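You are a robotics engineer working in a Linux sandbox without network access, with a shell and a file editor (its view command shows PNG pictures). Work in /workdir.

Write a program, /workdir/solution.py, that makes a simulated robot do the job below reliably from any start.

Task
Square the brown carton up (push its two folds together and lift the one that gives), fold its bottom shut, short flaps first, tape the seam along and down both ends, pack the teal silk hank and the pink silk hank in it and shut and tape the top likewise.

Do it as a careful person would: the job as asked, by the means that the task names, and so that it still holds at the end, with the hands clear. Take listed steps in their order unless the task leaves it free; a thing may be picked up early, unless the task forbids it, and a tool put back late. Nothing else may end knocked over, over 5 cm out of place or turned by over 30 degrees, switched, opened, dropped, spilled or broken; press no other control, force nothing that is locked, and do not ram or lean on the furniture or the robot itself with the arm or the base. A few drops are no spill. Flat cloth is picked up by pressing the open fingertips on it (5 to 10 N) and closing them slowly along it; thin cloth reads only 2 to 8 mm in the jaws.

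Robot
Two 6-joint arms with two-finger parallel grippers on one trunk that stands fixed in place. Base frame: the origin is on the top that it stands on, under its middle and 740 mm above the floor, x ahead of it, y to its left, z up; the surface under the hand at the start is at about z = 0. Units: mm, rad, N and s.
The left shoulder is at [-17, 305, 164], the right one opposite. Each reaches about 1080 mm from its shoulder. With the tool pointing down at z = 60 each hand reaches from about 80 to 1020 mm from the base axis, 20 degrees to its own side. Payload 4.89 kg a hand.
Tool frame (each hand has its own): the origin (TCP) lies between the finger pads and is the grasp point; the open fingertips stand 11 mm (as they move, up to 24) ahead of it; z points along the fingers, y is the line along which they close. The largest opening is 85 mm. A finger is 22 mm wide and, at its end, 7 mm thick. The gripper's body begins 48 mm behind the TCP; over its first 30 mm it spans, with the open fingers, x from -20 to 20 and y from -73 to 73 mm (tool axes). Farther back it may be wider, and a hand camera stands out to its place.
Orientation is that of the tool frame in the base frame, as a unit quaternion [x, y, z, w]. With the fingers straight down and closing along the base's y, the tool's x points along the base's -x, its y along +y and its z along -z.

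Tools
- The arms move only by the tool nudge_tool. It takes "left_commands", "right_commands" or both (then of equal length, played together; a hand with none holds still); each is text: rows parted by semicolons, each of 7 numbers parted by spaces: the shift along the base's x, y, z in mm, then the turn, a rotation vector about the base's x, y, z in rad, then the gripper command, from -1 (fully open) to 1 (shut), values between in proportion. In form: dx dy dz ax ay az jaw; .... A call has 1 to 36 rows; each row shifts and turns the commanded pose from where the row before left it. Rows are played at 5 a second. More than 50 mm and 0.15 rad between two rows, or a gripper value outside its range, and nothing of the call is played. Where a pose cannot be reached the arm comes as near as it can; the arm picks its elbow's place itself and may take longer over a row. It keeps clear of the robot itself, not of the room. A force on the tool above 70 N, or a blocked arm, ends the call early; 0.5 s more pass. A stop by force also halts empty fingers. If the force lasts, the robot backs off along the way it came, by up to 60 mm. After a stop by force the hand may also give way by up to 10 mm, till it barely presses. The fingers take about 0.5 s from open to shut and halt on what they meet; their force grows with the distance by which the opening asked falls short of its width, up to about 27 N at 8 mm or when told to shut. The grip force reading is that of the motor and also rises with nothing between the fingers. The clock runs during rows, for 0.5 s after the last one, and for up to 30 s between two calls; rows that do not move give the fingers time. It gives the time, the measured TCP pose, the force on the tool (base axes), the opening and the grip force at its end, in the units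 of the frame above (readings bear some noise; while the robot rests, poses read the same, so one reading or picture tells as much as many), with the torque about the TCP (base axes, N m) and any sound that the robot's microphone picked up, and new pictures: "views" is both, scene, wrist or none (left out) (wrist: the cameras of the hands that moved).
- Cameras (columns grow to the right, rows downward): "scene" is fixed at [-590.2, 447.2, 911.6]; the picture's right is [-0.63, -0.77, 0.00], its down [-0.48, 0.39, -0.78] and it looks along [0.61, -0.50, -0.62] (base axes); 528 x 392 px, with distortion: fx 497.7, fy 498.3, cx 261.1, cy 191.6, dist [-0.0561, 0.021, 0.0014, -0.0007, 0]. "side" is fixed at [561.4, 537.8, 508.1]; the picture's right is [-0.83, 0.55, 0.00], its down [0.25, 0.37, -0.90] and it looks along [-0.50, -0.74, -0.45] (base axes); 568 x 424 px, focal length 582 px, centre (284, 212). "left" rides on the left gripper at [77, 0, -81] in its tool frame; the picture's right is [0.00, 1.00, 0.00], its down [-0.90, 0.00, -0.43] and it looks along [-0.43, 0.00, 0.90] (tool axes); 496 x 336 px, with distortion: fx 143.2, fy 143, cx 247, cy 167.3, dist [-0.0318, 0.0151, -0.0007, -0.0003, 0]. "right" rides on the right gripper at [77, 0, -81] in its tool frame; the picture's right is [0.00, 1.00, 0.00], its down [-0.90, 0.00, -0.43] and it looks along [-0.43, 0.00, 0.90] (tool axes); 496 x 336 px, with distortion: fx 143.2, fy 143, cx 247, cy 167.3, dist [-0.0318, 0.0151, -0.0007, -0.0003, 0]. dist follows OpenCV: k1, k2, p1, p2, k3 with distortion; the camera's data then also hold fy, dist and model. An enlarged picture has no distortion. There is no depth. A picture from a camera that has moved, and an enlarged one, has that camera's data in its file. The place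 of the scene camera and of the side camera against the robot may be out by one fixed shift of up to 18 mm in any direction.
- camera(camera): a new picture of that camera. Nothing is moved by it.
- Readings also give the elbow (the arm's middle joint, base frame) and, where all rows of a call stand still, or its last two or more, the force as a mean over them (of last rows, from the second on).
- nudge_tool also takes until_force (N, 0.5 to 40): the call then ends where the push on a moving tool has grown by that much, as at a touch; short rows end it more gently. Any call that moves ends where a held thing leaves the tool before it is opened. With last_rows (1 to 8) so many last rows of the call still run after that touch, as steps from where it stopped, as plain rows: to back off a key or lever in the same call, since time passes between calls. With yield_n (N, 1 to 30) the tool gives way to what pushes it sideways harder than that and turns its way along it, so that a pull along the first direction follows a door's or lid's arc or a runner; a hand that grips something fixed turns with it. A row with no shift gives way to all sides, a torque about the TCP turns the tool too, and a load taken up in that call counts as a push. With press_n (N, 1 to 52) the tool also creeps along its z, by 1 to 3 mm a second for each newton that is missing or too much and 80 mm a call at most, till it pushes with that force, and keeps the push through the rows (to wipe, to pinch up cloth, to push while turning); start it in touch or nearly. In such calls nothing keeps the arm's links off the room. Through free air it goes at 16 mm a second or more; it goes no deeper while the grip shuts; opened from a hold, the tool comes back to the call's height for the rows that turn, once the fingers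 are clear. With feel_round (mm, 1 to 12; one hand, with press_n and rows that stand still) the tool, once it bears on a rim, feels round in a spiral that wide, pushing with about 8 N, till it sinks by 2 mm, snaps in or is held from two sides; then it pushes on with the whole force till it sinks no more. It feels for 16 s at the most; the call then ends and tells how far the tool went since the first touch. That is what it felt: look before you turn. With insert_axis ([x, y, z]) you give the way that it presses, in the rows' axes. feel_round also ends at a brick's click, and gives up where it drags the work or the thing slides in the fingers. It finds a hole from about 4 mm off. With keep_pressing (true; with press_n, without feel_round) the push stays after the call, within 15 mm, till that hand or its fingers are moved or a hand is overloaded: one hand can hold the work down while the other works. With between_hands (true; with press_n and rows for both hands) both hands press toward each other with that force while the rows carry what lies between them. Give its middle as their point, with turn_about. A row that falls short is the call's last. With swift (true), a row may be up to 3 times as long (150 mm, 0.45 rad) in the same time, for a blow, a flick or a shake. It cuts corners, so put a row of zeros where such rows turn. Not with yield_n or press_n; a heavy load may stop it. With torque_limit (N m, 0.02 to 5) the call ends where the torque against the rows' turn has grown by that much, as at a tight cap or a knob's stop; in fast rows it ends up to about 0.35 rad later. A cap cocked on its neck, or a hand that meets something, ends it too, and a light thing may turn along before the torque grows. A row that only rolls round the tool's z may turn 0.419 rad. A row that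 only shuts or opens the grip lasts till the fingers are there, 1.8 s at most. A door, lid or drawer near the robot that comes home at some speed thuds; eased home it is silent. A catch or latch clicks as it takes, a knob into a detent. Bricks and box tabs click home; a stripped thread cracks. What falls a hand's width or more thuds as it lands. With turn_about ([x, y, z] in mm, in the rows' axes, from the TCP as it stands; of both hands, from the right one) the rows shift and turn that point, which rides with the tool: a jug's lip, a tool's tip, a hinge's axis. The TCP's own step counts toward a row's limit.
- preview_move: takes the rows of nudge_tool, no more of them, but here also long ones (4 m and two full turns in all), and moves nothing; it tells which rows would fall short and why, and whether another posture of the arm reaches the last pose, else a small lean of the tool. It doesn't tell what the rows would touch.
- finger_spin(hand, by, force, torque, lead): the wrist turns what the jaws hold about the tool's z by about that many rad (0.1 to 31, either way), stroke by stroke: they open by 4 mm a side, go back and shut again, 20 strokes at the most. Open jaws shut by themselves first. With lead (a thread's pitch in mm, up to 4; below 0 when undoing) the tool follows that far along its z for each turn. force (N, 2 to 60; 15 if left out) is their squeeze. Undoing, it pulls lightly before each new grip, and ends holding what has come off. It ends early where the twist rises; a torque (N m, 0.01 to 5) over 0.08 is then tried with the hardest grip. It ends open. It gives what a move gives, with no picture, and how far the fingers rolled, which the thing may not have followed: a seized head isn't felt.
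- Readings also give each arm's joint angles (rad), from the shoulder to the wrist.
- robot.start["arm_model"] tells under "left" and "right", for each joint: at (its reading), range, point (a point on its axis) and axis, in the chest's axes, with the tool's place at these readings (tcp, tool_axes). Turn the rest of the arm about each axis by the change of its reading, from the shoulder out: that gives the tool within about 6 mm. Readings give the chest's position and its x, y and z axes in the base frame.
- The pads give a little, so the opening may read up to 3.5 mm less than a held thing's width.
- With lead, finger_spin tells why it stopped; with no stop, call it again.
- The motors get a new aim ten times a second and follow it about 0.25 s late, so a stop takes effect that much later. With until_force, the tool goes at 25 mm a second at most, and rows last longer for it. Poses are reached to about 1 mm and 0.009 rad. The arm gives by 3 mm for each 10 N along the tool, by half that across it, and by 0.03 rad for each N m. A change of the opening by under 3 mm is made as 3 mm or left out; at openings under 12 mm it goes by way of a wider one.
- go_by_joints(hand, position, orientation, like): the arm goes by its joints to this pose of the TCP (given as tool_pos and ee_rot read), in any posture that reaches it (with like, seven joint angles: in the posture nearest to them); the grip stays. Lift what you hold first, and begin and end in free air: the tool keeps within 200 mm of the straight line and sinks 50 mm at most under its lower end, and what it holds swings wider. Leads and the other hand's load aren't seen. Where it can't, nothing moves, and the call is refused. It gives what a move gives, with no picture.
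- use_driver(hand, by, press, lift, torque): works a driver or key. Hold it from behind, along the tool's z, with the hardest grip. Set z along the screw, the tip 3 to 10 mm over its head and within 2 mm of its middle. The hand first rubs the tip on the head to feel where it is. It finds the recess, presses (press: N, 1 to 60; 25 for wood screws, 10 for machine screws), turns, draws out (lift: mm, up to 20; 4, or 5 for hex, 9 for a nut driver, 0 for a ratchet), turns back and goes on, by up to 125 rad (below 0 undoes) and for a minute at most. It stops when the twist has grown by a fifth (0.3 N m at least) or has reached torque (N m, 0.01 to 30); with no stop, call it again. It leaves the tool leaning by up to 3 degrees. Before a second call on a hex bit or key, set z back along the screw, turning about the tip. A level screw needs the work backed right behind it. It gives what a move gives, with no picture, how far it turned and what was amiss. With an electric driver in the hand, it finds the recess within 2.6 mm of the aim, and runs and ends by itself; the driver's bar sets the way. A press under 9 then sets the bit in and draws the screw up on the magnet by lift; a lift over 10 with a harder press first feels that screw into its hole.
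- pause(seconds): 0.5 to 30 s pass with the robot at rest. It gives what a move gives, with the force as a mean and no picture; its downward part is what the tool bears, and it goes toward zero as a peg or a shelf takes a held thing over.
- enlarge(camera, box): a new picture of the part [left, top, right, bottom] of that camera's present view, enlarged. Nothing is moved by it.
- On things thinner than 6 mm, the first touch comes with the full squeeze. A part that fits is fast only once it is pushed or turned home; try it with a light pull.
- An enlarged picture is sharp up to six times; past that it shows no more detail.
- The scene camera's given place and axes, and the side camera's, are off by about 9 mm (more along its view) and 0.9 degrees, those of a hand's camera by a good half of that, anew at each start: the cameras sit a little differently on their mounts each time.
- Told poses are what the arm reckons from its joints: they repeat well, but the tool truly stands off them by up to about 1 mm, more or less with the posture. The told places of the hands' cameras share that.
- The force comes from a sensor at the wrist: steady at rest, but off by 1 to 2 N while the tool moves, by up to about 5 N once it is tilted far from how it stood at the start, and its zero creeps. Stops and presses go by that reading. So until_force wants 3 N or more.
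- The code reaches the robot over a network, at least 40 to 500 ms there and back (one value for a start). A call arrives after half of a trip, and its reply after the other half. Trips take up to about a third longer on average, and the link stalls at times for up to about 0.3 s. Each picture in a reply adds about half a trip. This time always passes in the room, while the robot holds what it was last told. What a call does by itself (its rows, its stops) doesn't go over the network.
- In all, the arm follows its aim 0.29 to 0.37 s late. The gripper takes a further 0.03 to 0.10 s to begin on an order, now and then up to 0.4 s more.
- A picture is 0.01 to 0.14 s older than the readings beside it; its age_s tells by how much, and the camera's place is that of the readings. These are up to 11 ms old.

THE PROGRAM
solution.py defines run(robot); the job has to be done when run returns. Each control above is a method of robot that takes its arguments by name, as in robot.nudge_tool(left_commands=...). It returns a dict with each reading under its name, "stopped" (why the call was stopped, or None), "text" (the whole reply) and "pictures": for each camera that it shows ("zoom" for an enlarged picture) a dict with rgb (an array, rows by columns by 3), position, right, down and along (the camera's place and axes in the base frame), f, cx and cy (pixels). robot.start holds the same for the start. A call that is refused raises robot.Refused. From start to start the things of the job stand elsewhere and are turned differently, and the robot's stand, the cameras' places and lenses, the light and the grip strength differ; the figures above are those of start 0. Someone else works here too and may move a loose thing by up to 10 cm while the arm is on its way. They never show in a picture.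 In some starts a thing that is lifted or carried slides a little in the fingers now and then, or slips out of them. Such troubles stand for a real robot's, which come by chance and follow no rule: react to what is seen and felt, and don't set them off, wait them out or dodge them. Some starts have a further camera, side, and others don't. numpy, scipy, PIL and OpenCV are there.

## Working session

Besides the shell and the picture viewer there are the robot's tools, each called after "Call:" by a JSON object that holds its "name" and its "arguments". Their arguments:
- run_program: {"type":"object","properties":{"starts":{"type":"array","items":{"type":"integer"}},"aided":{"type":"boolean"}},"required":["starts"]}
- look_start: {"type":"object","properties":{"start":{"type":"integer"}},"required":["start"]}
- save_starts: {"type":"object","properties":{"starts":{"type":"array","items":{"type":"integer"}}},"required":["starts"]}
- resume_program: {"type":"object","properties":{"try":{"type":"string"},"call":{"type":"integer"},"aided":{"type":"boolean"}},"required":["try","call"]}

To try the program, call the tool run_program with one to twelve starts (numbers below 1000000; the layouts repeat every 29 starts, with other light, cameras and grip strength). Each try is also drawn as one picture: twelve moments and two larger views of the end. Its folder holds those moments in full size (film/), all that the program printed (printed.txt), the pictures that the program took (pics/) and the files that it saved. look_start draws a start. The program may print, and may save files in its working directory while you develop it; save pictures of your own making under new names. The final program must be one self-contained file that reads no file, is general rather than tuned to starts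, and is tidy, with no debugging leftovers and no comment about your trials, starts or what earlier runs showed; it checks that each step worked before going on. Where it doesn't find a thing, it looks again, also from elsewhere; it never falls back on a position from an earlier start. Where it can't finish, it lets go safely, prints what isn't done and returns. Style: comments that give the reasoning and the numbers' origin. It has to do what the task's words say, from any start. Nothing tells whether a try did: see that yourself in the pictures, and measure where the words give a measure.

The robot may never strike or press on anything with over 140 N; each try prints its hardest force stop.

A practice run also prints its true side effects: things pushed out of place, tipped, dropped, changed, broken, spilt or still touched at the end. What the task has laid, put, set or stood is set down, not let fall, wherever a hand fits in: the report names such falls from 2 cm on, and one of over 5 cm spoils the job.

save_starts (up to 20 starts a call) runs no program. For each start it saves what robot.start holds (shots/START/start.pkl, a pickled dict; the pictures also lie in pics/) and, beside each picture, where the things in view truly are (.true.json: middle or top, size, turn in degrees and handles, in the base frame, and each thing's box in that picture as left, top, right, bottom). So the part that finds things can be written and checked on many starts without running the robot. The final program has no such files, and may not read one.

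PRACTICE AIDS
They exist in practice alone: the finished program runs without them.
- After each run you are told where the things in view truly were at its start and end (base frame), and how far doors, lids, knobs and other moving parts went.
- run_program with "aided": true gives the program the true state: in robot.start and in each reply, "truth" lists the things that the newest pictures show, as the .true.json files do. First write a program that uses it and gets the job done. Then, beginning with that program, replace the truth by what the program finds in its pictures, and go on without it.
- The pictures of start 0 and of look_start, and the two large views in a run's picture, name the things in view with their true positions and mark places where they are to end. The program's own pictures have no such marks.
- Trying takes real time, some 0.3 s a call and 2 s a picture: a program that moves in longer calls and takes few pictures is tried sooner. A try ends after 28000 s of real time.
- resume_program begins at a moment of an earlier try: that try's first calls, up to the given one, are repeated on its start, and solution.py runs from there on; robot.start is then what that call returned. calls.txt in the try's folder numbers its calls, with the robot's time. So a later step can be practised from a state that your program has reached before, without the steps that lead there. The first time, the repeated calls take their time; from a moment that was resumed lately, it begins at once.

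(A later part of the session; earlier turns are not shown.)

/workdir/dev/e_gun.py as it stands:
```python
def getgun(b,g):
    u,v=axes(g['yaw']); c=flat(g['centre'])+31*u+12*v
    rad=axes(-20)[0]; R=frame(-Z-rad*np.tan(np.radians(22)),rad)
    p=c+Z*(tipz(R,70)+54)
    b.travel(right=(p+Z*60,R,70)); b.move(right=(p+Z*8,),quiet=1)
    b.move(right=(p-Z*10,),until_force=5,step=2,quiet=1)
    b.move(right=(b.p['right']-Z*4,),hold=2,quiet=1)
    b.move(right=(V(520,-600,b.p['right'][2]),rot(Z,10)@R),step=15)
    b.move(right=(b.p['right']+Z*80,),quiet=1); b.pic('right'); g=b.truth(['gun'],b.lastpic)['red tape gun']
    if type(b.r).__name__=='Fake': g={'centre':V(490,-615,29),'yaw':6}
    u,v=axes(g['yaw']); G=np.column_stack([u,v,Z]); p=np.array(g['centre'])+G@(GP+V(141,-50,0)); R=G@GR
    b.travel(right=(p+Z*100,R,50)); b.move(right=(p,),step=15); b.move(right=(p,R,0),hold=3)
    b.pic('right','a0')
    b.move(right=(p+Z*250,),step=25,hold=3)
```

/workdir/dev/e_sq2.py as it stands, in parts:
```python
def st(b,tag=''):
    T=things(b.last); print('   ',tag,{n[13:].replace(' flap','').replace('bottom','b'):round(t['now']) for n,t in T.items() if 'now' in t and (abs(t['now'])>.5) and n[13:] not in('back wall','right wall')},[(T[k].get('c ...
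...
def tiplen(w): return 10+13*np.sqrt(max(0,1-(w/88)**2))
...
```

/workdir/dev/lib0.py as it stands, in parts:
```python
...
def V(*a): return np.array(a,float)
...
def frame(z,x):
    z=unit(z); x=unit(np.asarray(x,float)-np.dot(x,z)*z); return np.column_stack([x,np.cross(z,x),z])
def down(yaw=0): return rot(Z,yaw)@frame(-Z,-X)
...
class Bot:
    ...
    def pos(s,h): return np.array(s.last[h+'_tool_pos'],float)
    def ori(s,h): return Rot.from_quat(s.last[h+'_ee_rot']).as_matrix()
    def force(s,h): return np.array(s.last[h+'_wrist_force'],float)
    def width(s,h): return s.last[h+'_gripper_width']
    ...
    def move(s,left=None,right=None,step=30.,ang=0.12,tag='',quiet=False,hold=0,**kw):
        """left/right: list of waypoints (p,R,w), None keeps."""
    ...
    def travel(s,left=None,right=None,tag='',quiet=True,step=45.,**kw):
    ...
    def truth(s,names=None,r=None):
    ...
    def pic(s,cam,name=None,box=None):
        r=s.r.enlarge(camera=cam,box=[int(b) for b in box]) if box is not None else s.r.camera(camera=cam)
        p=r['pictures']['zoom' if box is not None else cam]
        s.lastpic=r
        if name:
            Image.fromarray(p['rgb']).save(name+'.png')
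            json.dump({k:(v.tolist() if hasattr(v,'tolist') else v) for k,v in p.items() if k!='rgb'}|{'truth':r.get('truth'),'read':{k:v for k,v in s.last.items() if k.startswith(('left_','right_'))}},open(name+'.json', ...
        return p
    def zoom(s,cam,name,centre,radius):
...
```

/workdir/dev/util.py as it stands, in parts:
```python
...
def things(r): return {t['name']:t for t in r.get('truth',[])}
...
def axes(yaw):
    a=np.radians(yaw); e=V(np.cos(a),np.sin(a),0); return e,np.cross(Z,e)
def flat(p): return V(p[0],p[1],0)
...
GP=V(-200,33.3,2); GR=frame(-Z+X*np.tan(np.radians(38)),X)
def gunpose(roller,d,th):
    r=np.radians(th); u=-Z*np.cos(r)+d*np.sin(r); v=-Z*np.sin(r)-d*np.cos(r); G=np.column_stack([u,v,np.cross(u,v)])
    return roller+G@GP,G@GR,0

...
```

```bash
cd /workdir/dev; cat > e.py <<'E'
def main(robot):
    b=Bot(robot); c=V(419,-98,0); e,t=axes(-75); d=-e; top=169
    b.move(left=(b.p['left']+Z*60,),right=(b.p['right']+Z*60,),quiet=1)
    R=frame(-Z-d*np.tan(np.radians(30)),d); p=c+d*80+Z*top-R@V(11,0,tiplen(56))
    b.travel(right=(V(330,-560,250),down(180),70))
    b.travel(left=(p+Z*80,R,56))
    b.move(left=(p-Z*6,),step=8,hold=2); st(b)
    getgun(b,{'centre': [126.0, -575.0, 29.0],'yaw': -4.0})
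    b.travel(right=gunpose(c-d*160+Z*(top+20),d,-30))
    b.pic('right','a1');b.truth(['gun'],b.lastpic); b.pic('side','a2'); b.pic('scene','a3')
E
./mk lib0.py kin.py util.py e_sq2.py e_gun.py e.py; ./dr 8 031
```

```text
KeyError: 'red tape gun'
dry done
```

Call:
{"name": "resume_program", "arguments": {"try": "031_start8", "call": 82, "aided": true}}

```text
start 8: the program ran to its end; ended at 245 s after 21 calls; force stops 0; side effects: post carton back bottom is still touched; post carton front bottom is still touched; post gun is still touched; picture: runs/032_start8/film.png
truly, at the start (base frame, mm): teal silk hank middle [187.0, 208.0, 27.0], turned 5.0 degrees; brown carton inside top [168.0, -72.0, 79.0], turned -95.0 degrees; pink silk hank middle [195.0, 123.0, 27.0], turned 5.0 degrees; carton leaflet middle [504.0, -201.0, 133.0], turned -94.0 degrees; blue towel middle [290.0, 366.0, 26.0], its own corners [[234.0, 280.0, 9.0], [267.0, 335.0, 1.0], [325.0, 450.0, 1.0], [230.0, 330.0, 14.0]], 16% lying open; brown carton left top flap middle [290.0, -47.0, 8.0], turned to 0.0 degrees (shut 90.0, open 0.0); brown carton front top flap middle [291.0, -82.0, 2.0], turned to 0.0 degrees (shut 90.0, open 0.0); brown carton back top flap middle [278.0, -232.0, 11.0], turned to 0.0 degrees (shut 90.0, open 0.0)
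truly, at the end (base frame, mm): brown carton middle [345.0, -118.0, 121.0], turned -75.0 degrees; teal silk hank middle [187.0, 208.0, 27.0], turned 5.0 degrees; brown carton inside top [419.0, -98.0, 161.0], turned -75.0 degrees; pink silk hank middle [195.0, 123.0, 27.0], turned 5.0 degrees; brown carton left bottom flap middle [400.0, -27.0, 164.0], turned to 89.3 degrees (shut 90.0, open 0.0); brown carton left wall middle [390.0, 10.0, 121.0], turned to 89.8 degrees (shut 90.0, open 0.0); red tape gun middle [457.0, -226.0, 335.0], turned -64.0 degrees; brown carton back bottom flap middle [457.0, -88.0, 172.0], turned to 83.3 degrees (shut 90.0, open 0.0); brown carton front bottom flap middle [382.0, -108.0, 171.0], turned to 84.0 degrees (shut 90.0, open 0.0); brown carton back wall middle [493.0, -78.0, 121.0], turned to 90.2 degrees (shut 90.0, open 0.0); brown carton right bottom flap middle [438.0, -169.0, 164.0], turned to 89.3 degrees (shut 90.0, open 0.0); brown carton left top flap middle [390.0, 10.0, 42.0], turned to 0.0 degrees (shut 90.0, open 0.0); brown carton back top flap middle [493.0, -79.0, 38.0], turned to 0.9 degrees (shut 90.0, open 0.0); brown carton front top flap middle [346.0, -118.0, 38.0], turned to 1.2 degrees (shut 90.0, open 0.0); brown carton right wall middle [448.0, -206.0, 122.0], turned to 89.8 degrees (shut 90.0, open 0.0); brown carton right top flap middle [448.0, -206.0, 42.0], turned to 0.0 degrees (shut 90.0, open 0.0)
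truly, parts that move: brown carton left top flap turns from 90 (shut) to 0 (open) degrees: 0 at the start, 0 to 0 on the way, 0 at the end; brown carton front top flap turns from 90 (shut) to 0 (open) degrees: 0 at the start, 0 to 1.5 on the way, 1.2 at the end; brown carton back top flap turns from 90 (shut) to 0 (open) degrees: 0 at the start, 0 to 1 on the way, 0.9 at the end; brown carton right bottom flap turns from 90 (shut) to 0 (open) degrees: 81.1 at the start, 81.1 to 90 on the way, 89.3 at the end; brown carton left bottom flap turns from 90 (shut) to 0 (open) degrees: 80.6 at the start, 80.5 to 90 on the way, 89.3 at the end; brown carton back bottom flap turns from 90 (shut) to 0 (open) degrees: 0 at the start, 0 to 90.3 on the way, 83.3 at the end; brown carton front bottom flap turns from 90 (shut) to 0 (open) degrees: 0.1 at the start, 0.1 to 90.3 on the way, 84 at the end; brown carton right wall turns from 90 (shut) to 0 (open) degrees: 88.7 at the start, 88.7 to 89.9 on the way, 89.8 at the end
```

```bash
cd /workdir/dev; ./show 2
```

```text
runs/032_start8
[212.9]  | l [398.3 -20.9 190.2] e[ 0.1 -0.6  4.4] a0.3 F[ 2.5  1.8 10.6] w57.9
     {'left b': 90, 'left wall': 90, 'front b': 90, 'back b': 90, 'right b': 90, 'front top': 1, 'back top': 1} [([345.0, -118.0, 121.0], -75.0, 90), ([419.0, -98.0, 161.0], -75.0, None)]
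[218.1]  | r [ 157.5 -565.1   73.3] e[-0.3  0.1  8.1] a0.2 F[0.7 0.4 3.3] w70.1 TOUCH
[225.2]  | r [ 519.4 -600.    73.1] e[-0.6  0.   3.8] a0.5 F[-4.9  0.7 13.1] w71.0
[226.8]  | r [ 519.3 -599.   130.5] e[ -0.7   1.  -18.8] a0.3 F[ 0.4  0.2 -0.4] w70.1 STOP stopped in row 3 (right hand): the held thing left the tool; the commanded pose is now the measured one
    T  red tape gun: [489.0, -615.0, 29.0] yaw6.0 tilt0;
[232.7]  | r [ 432.2 -637.5   30.3] e[ 0.1  0.3 -0.7] a0.1 F[ 0.4  0.1 -0.3] w49.9
[234.6]  | r [ 432.2 -637.6   30.5] e[ 0.1  0.2 -0.5] a0.4 F[ 1.5 -0.1 -0.7] w22.1
[238.2]  | r [ 431.7 -637.4  280.3] e[-0.4  0.4 -0.7] a0.2 F[ 0.5  0.4 -5.2] w22.1
    T  red tape gun: [457.0, -226.0, 334.0] yaw-64.0 tilt95;
103 245.4 s camera
04:51:41
```

View /tmp/m.png

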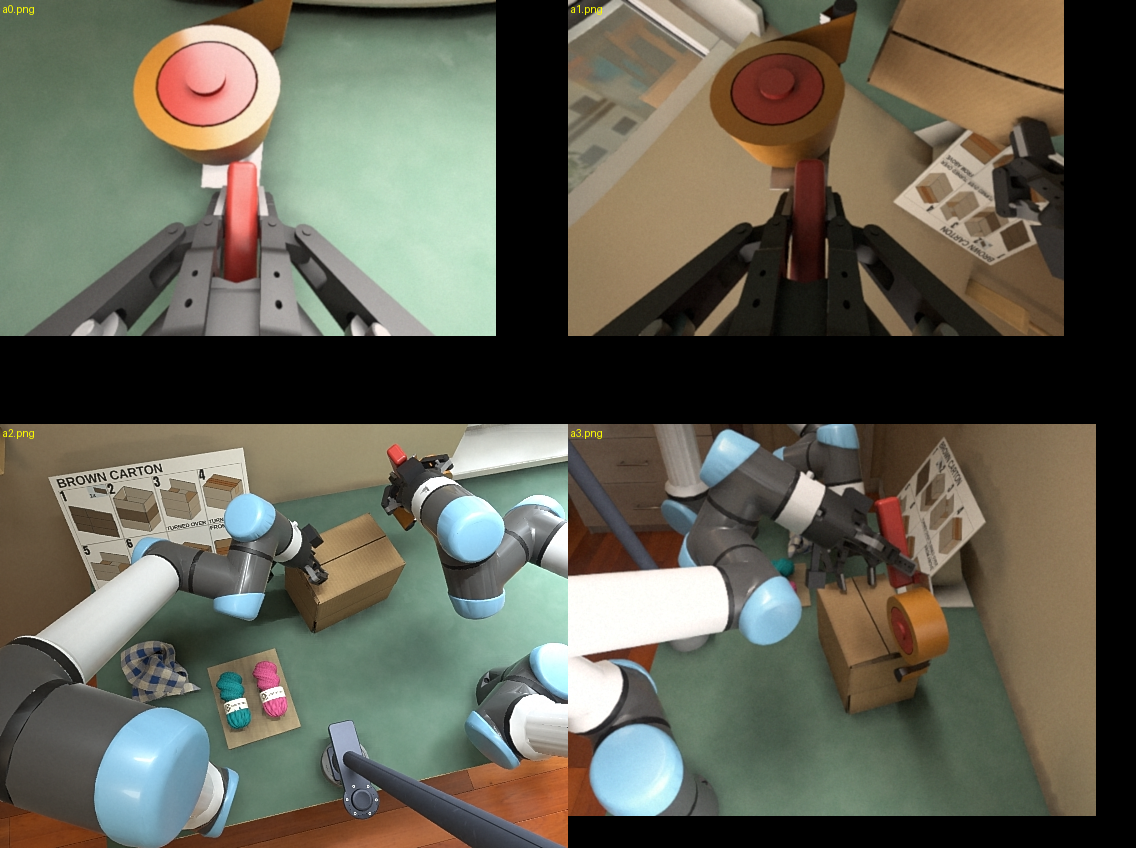

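```bash
cd /workdir/dev; cat > e.py <<'E'
def main(robot):
    global GR,GP
    b=Bot(robot); c=V(419,-98,0); e,t=axes(-75); d=-e; top=168.5
    g=things(robot.start)['red tape gun']; GR=frame(-Z+X*np.tan(np.radians(43.5)),X)
    G=b.ori('right')@GR.T; GP=G.T@(b.pos('right')-g['centre'])-V(141,-50,0); print(GP,G.T@(V(*g['handles'][0])-g['centre']))
    b.move(left=(b.p['left']-Z*8,),hold=2); st(b)
    P=lambda s,z,th=-30:gunpose(c+d*s+Z*(top+z),d,th)
    b.move(right=[P(-150,0),P(-140,-45)],hold=3); F0=b.force('right')
    def rep(tag,pic=True):
        print(tag,'F(d,w,z)',V(*[(b.force('right')-F0)@a for a in (d,np.cross(Z,d),Z)]),b.width('right'))
        if pic:
            b.n+=1; b.zoom('scene','a%d'%b.n,c-d*80+Z*160,110); st(b)
    b.move(right=P(-110,-45),step=2,until_force=3); rep('touch',0)
    s0=(b.p['right']-P(0,0)[0])@d; print(s0)
    b.move(right=P(s0+8,-45),hold=3); rep('press')
    for z in (-35,-20,-5): b.move(right=P(s0+8,z),step=5,hold=2,quiet=1); rep(z,z==-5)
    b.move(right=[P(s0+20.5-12.5*np.cos(a),-5+12.5*np.sin(a)) for a in np.radians([20,40,60,90])],hold=2,quiet=1); rep('corner')
    for s in (-90,-60,-20): b.move(right=P(s,8),step=8,hold=2,quiet=1); rep(s,s>-70)
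    b.pic('right','a9')
E
./mk lib0.py kin.py util.py e_sq2.py e_gun.py e.py
```

```text
(no output)
```

Call:
{"name": "resume_program", "arguments": {"try": "032_start8", "call": 101, "aided": true}}

```text
start 8: the program ran to its end; ended at 266 s after 18 calls; force stops 0; side effects: post carton back bottom is still touched; post carton front bottom is still touched; post gun is still touched; picture: runs/033_start8/film.png
truly, at the start (base frame, mm): teal silk hank middle [187.0, 208.0, 27.0], turned 5.0 degrees; brown carton inside top [168.0, -72.0, 79.0], turned -95.0 degrees; pink silk hank middle [195.0, 123.0, 27.0], turned 5.0 degrees; carton leaflet middle [504.0, -201.0, 133.0], turned -94.0 degrees; blue towel middle [290.0, 366.0, 26.0], its own corners [[234.0, 280.0, 9.0], [267.0, 335.0, 1.0], [325.0, 450.0, 1.0], [230.0, 330.0, 14.0]], 16% lying open; brown carton left top flap middle [290.0, -47.0, 8.0], turned to 0.0 degrees (shut 90.0, open 0.0); brown carton front top flap middle [291.0, -82.0, 2.0], turned to 0.0 degrees (shut 90.0, open 0.0); brown carton back top flap middle [278.0, -232.0, 11.0], turned to 0.0 degrees (shut 90.0, open 0.0)
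truly, at the end (base frame, mm): brown carton middle [344.0, -115.0, 121.0], turned -75.0 degrees; teal silk hank middle [187.0, 208.0, 27.0], turned 5.0 degrees; brown carton inside top [418.0, -94.0, 161.0], turned -75.0 degrees; pink silk hank middle [195.0, 123.0, 27.0], turned 5.0 degrees; brown carton left bottom flap middle [398.0, -22.0, 163.0], turned to 90.0 degrees (shut 90.0, open 0.0); brown carton left wall middle [388.0, 14.0, 121.0], turned to 90.4 degrees (shut 90.0, open 0.0); brown carton back bottom flap middle [455.0, -83.0, 167.0], turned to 90.3 degrees (shut 90.0, open 0.0); red tape gun middle [416.0, -91.0, 328.0], turned -75.0 degrees; brown carton front bottom flap middle [381.0, -104.0, 167.0], turned to 90.3 degrees (shut 90.0, open 0.0); brown carton back wall middle [492.0, -72.0, 121.0], turned to 89.6 degrees (shut 90.0, open 0.0); brown carton right bottom flap middle [437.0, -165.0, 163.0], turned to 90.0 degrees (shut 90.0, open 0.0); brown carton left top flap middle [388.0, 14.0, 42.0], turned to 0.0 degrees (shut 90.0, open 0.0); brown carton back top flap middle [491.0, -73.0, 38.0], turned to 0.8 degrees (shut 90.0, open 0.0); brown carton front top flap middle [345.0, -114.0, 38.0], turned to 1.3 degrees (shut 90.0, open 0.0); brown carton right wall middle [448.0, -201.0, 121.0], turned to 90.4 degrees (shut 90.0, open 0.0); brown carton right top flap middle [447.0, -201.0, 42.0], turned to 0.0 degrees (shut 90.0, open 0.0)
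truly, parts that move: brown carton left top flap turns from 90 (shut) to 0 (open) degrees: 0 at the start, 0 to 0 on the way, 0 at the end; brown carton front top flap turns from 90 (shut) to 0 (open) degrees: 0 at the start, 0 to 1.5 on the way, 1.3 at the end; brown carton back top flap turns from 90 (shut) to 0 (open) degrees: 0 at the start, 0 to 1 on the way, 0.8 at the end; brown carton front bottom flap turns from 90 (shut) to 0 (open) degrees: 50.4 at the start, 50.4 to 90.3 on the way, 90.3 at the end; brown carton back bottom flap turns from 90 (shut) to 0 (open) degrees: 50.4 at the start, 50.4 to 90.3 on the way, 90.3 at the end; brown carton back wall turns from 90 (shut) to 0 (open) degrees: 90.2 at the start, 88.3 to 90.2 on the way, 89.6 at the end; brown carton right bottom flap turns from 90 (shut) to 0 (open) degrees: 87.1 at the start, 87.1 to 90 on the way, 90 at the end; brown carton left bottom flap turns from 90 (shut) to 0 (open) degrees: 87.1 at the start, 87.1 to 90 on the way, 90 at the end
```

```bash
cd /workdir/dev; ./show 3
```

```text
runs/033_start8
[-202.2   33.2    0.6] [-94.4 -17.3   1.2]
[246.2]  | l [399.  -20.6 190. ] e[ 0.2 -0.3  2.2] a0.1 F[-0.1  3.2 12. ] w58.2
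     {'left b': 90, 'left wall': 90, 'back b': 90, 'front b': 90, 'right b': 90, 'back top': 1, 'front top': 1} [([345.0, -118.0, 121.0], -75.0, 90), ([419.0, -98.0, 161.0], -75.0, None)]
[248.1]  | r [ 436.  -163.4  315.2] e[ 0.1  0.  -0. ] a0.6 F[ 1.1  0.1 -4.9] w22.1
[249.9]  | r [ 434.7 -157.9  315.3] e[  6.5 -23.4   0.1] a1.0 F[ 1.1 -1.7 -4.7] w22.1 TOUCH
touch F(d,w,z) [-1.7  0.5  0.2] 22.1
-134.3367945380403
[251.4]  | r [ 432.8 -151.9  315.5] e[ 0.4 -1.7  0.3] a1.4 F[ 3.8 -7.  -2.8] w22.1
press F(d,w,z) [-7.6 -0.8  2.1] 22.1
     {'left b': 90, 'left wall': 92, 'back b': 87, 'front b': 88, 'right b': 90, 'back top': 1, 'front top': 1} [([344.0, -117.0, 121.0], -75.0, 90), ([418.0, -97.0, 161.0], -75.0, None)]
-35 F(d,w,z) [-3.9 -0.2 -1. ] 22.1
-20 F(d,w,z) [-0.3  0.3 -1.2] 22.1
-5 F(d,w,z) [-0.2  0.1 -1. ] 22.1
     {'left b': 90, 'left wall': 92, 'back b': 86, 'front b': 88, 'right b': 90, 'back top': 1, 'front top': 1} [([344.0, -117.0, 121.0], -75.0, 90), ([418.0, -97.0, 161.0], -75.0, None)]
corner F(d,w,z) [-3.4  0.5  0.4] 22.1
     {'left b': 90, 'left wall': 92, 'back b': 86, 'front b': 88, 'right b': 90, 'back top': 1, 'front top': 1} [([344.0, -117.0, 121.0], -75.0, 90), ([418.0, -97.0, 161.0], -75.0, None)]
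    >> ['heard: rip']
-90 F(d,w,z) [-1.4  0.3  7. ] 22.1
    >> ['heard: rip']
-60 F(d,w,z) [-1.3  0.3  7.4] 22.1
     {'left b': 90, 'left wall': 90, 'back b': 90, 'front b': 90, 'right b': 90, 'back top': 1, 'front top': 1} [([344.0, -115.0, 121.0], -75.0, 90), ([418.0, -94.0, 161.0], -75.0, None)]
    >> ['heard: rip']
-20 F(d,w,z) [-1.3  0.3  6.9] 22.1
     {'left b': 90, 'left wall': 90, 'back b': 90, 'front b': 90, 'right b': 90, 'back top': 1, 'front top': 1} [([344.0, -115.0, 121.0], -75.0, 90), ([418.0, -94.0, 161.0], -75.0, None)]
119 265.6 s camera
04:53:30
```

View /tmp/m.png

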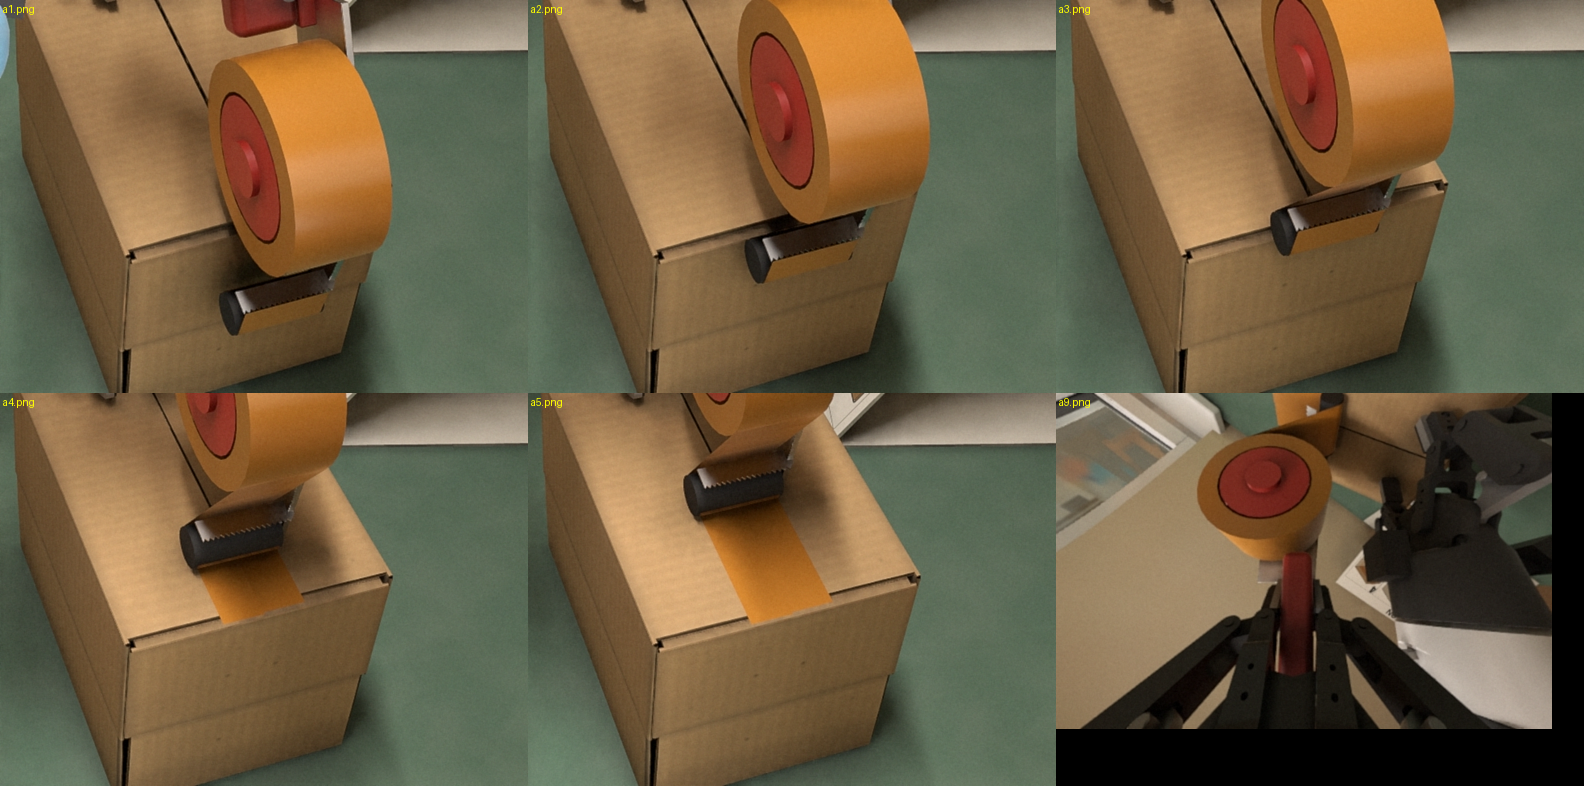

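```bash
cd /workdir/dev; cat > e_t.py <<'E'
GR=frame(-Z+X*np.tan(np.radians(43.5)),X); GP=V(-202.2,33.2,0.6)
def tapeenv(b):
    T=things(b.last).get('brown carton inside',{'top':[419,-98,0],'yaw':-75}); c=flat(T['top']); e,t=axes(T['yaw']); d=-e; top=168.5
    P=lambda s,z,th=-30:gunpose(c+d*s+Z*(top+z),d,th)
    F0=V(1.1,0.1,-4.9)
    def rep(tag,pic=True,cam='scene',s=-80):
        print(tag,'F(d,w,z)',V(*[(b.force('right')-F0)@a for a in (d,np.cross(Z,d),Z)]),b.width('right'))
        if pic:
            b.n+=1; b.zoom(cam,'a%d'%b.n,c+d*s+Z*160,120); st(b)
    return c,d,P,rep
E
cat > e.py <<'E'
def main(robot):
    b=Bot(robot); c,d,P,rep=tapeenv(b)
    b.move(left=(b.p['left']-Z*10,),hold=2); st(b)
    b.move(right=[P(-150,0,-3),P(-140,-50,-3)],hold=3)
    b.move(right=P(-110,-50,-3),step=2,until_force=3); rep('touch',0)
    s0=(b.p['right']-P(0,0,-3)[0])@d; print(s0)
    b.move(right=P(s0+6,-50,-3),hold=3); rep('press')
    for z in (-40,-20,-3): b.move(right=P(s0+6,z,-3),step=5,hold=2,quiet=1); rep(z,z==-3)
    b.move(right=[P(s0+18.5-12.5*np.cos(a),-3+12.5*np.sin(a),-3) for a in np.radians([20,40,60,90])],hold=2,quiet=1); rep('corner')
    for s in (-90,-60,-20): b.move(right=P(s,8,-3),step=8,hold=2,quiet=1); rep(s,s>-30)
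E
./mk lib0.py kin.py util.py e_sq2.py e_t.py e.py
```

```text
(no output)
```

Call:
{"name": "resume_program", "arguments": {"try": "032_start8", "call": 101, "aided": true}}

```text
start 8: the program ran to its end; ended at 268 s after 16 calls; force stops 0; side effects: post carton back bottom is still touched; post carton front bottom is still touched; post gun is still touched; picture: runs/034_start8/film.png
truly, at the start (base frame, mm): teal silk hank middle [187.0, 208.0, 27.0], turned 5.0 degrees; brown carton inside top [168.0, -72.0, 79.0], turned -95.0 degrees; pink silk hank middle [195.0, 123.0, 27.0], turned 5.0 degrees; carton leaflet middle [504.0, -201.0, 133.0], turned -94.0 degrees; blue towel middle [290.0, 366.0, 26.0], its own corners [[234.0, 280.0, 9.0], [267.0, 335.0, 1.0], [325.0, 450.0, 1.0], [230.0, 330.0, 14.0]], 16% lying open; brown carton left top flap middle [290.0, -47.0, 8.0], turned to 0.0 degrees (shut 90.0, open 0.0); brown carton front top flap middle [291.0, -82.0, 2.0], turned to 0.0 degrees (shut 90.0, open 0.0); brown carton back top flap middle [278.0, -232.0, 11.0], turned to 0.0 degrees (shut 90.0, open 0.0)
truly, at the end (base frame, mm): brown carton middle [329.0, -101.0, 121.0], turned -81.0 degrees; teal silk hank middle [187.0, 208.0, 27.0], turned 5.0 degrees; brown carton inside top [405.0, -89.0, 161.0], turned -81.0 degrees; pink silk hank middle [195.0, 123.0, 27.0], turned 5.0 degrees; brown carton left bottom flap middle [395.0, -13.0, 163.0], turned to 90.0 degrees (shut 90.0, open 0.0); brown carton back bottom flap middle [442.0, -77.0, 167.0], turned to 90.3 degrees (shut 90.0, open 0.0); brown carton left wall middle [388.0, 25.0, 121.0], turned to 92.4 degrees (shut 90.0, open 0.0);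 brown carton front bottom flap middle [367.0, -95.0, 167.0], turned to 90.1 degrees (shut 90.0, open 0.0); red tape gun middle [428.0, -159.0, 323.0], turned -156.0 degrees; brown carton back wall middle [480.0, -71.0, 121.0], turned to 87.6 degrees (shut 90.0, open 0.0); brown carton right bottom flap middle [414.0, -159.0, 163.0], turned to 90.0 degrees (shut 90.0, open 0.0); brown carton left top flap middle [388.0, 25.0, 42.0], turned to 0.0 degrees (shut 90.0, open 0.0); brown carton back top flap middle [480.0, -71.0, 38.0], turned to -0.1 degrees (shut 90.0, open 0.0); brown carton front top flap middle [330.0, -101.0, 38.0], turned to 1.7 degrees (shut 90.0, open 0.0); brown carton right wall middle [422.0, -197.0, 121.0], turned to 92.4 degrees (shut 90.0, open 0.0); brown carton right top flap middle [421.0, -197.0, 42.0], turned to 0.0 degrees (shut 90.0, open 0.0)
truly, parts that move: brown carton left top flap turns from 90 (shut) to 0 (open) degrees: 0 at the start, 0 to 0 on the way, 0 at the end; brown carton front top flap turns from 90 (shut) to 0 (open) degrees: 0 at the start, 0 to 1.7 on the way, 1.7 at the end; brown carton back top flap turns from 90 (shut) to 0 (open) degrees: 0 at the start, -0.1 to 1.4 on the way, -0.1 at the end; brown carton left bottom flap turns from 90 (shut) to 0 (open) degrees: 89.3 at the start, 89.3 to 90 on the way, 90 at the end; brown carton left wall turns from 90 (shut) to 0 (open) degrees: 89.8 at the start, 89.8 to 92.4 on the way, 92.4 at the end; brown carton back bottom flap turns from 90 (shut) to 0 (open) degrees: 83.3 at the start, 83.3 to 90.3 on the way, 90.3 at the end; brown carton front bottom flap turns from 90 (shut) to 0 (open) degrees: 84 at the start, 84 to 90.3 on the way, 90.1 at the end; brown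 carton back wall turns from 90 (shut) to 0 (open) degrees: 90.2 at the start, 87.6 to 90.2 on the way, 87.6 at the end
```

```bash
cd /workdir/dev; ./show 4
```

```text
runs/034_start8
[247.0]  | l [399.1 -20.7 189.2] e[ 0.2 -0.3  3.3] a0.3 F[ 1.6  2.8 14.6] w60.2
     {'left b': 90, 'left wall': 90, 'front b': 90, 'back b': 90, 'right b': 90, 'back top': 1, 'front top': 1} [([346.0, -118.0, 121.0], -75.0, 90), ([420.0, -98.0, 161.0], -75.0, None)]
[249.5]  | r [ 460.4 -255.2  321.8] e[-0.1 -0.  -0.4] a0.5 F[ 0.5  0.2 -4.8] w22.1
[252.7]  | r [ 456.2 -236.7  322.4] e[  3.5 -10.5   0.2] a1.2 F[ 1.1 -1.  -5.1] w22.1 TOUCH
touch F(d,w,z) [-1.1  0.3 -0.2] 22.1
-121.02981038257892
[254.2]  | r [ 454.  -233.3  322. ] e[-0.  -2.2 -0.2] a1.4 F[ 3.2 -6.3 -5.1] w22.4
press F(d,w,z) [-6.7 -0.4 -0.2] 22.4
     {'left b': 90, 'left wall': 90, 'back b': 88, 'front b': 88, 'right b': 90, 'back top': 1, 'front top': 1} [([345.0, -117.0, 121.0], -75.0, 90), ([419.0, -97.0, 161.0], -75.0, None)]
    >> ['heard: rip']
-40 F(d,w,z) [-5.4  0.5 -1. ] 22.4
    >> ['heard: rip']
-20 F(d,w,z) [-6.   0.5 -1.1] 22.4
    >> ['heard: rip']
-3 F(d,w,z) [-5.1  0.5 -1.5] 22.4
     {'left b': 90, 'left wall': 90, 'back b': 87, 'front b': 88, 'right b': 90, 'back top': 1, 'front top': 1} [([345.0, -117.0, 122.0], -75.0, 90), ([419.0, -97.0, 161.0], -75.0, None)]
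    >> ['heard: rip']
corner F(d,w,z) [-6.9  0.1  3.1] 22.7
     {'left b': 90, 'left wall': 90, 'back b': 87, 'front b': 88, 'right b': 90, 'back top': 1, 'front top': 1} [([345.0, -116.0, 121.0], -75.0, 90), ([419.0, -97.0, 161.0], -75.0, None)]
-90 F(d,w,z) [-8.  -0.4  3.8] 25.0
-60 F(d,w,z) [-8.  -0.4  4.3] 30.1
    >> ['heard: rip']
-20 F(d,w,z) [-1.  -0.2  8.6] 22.1
     {'left b': 90, 'back b': 90, 'left wall': 92, 'front b': 90, 'right b': 90, 'front top': 2} [([329.0, -101.0, 121.0], -81.0, 90), ([405.0, -89.0, 161.0], -81.0, None)]
117 268.2 s enlarge
04:54:45
```

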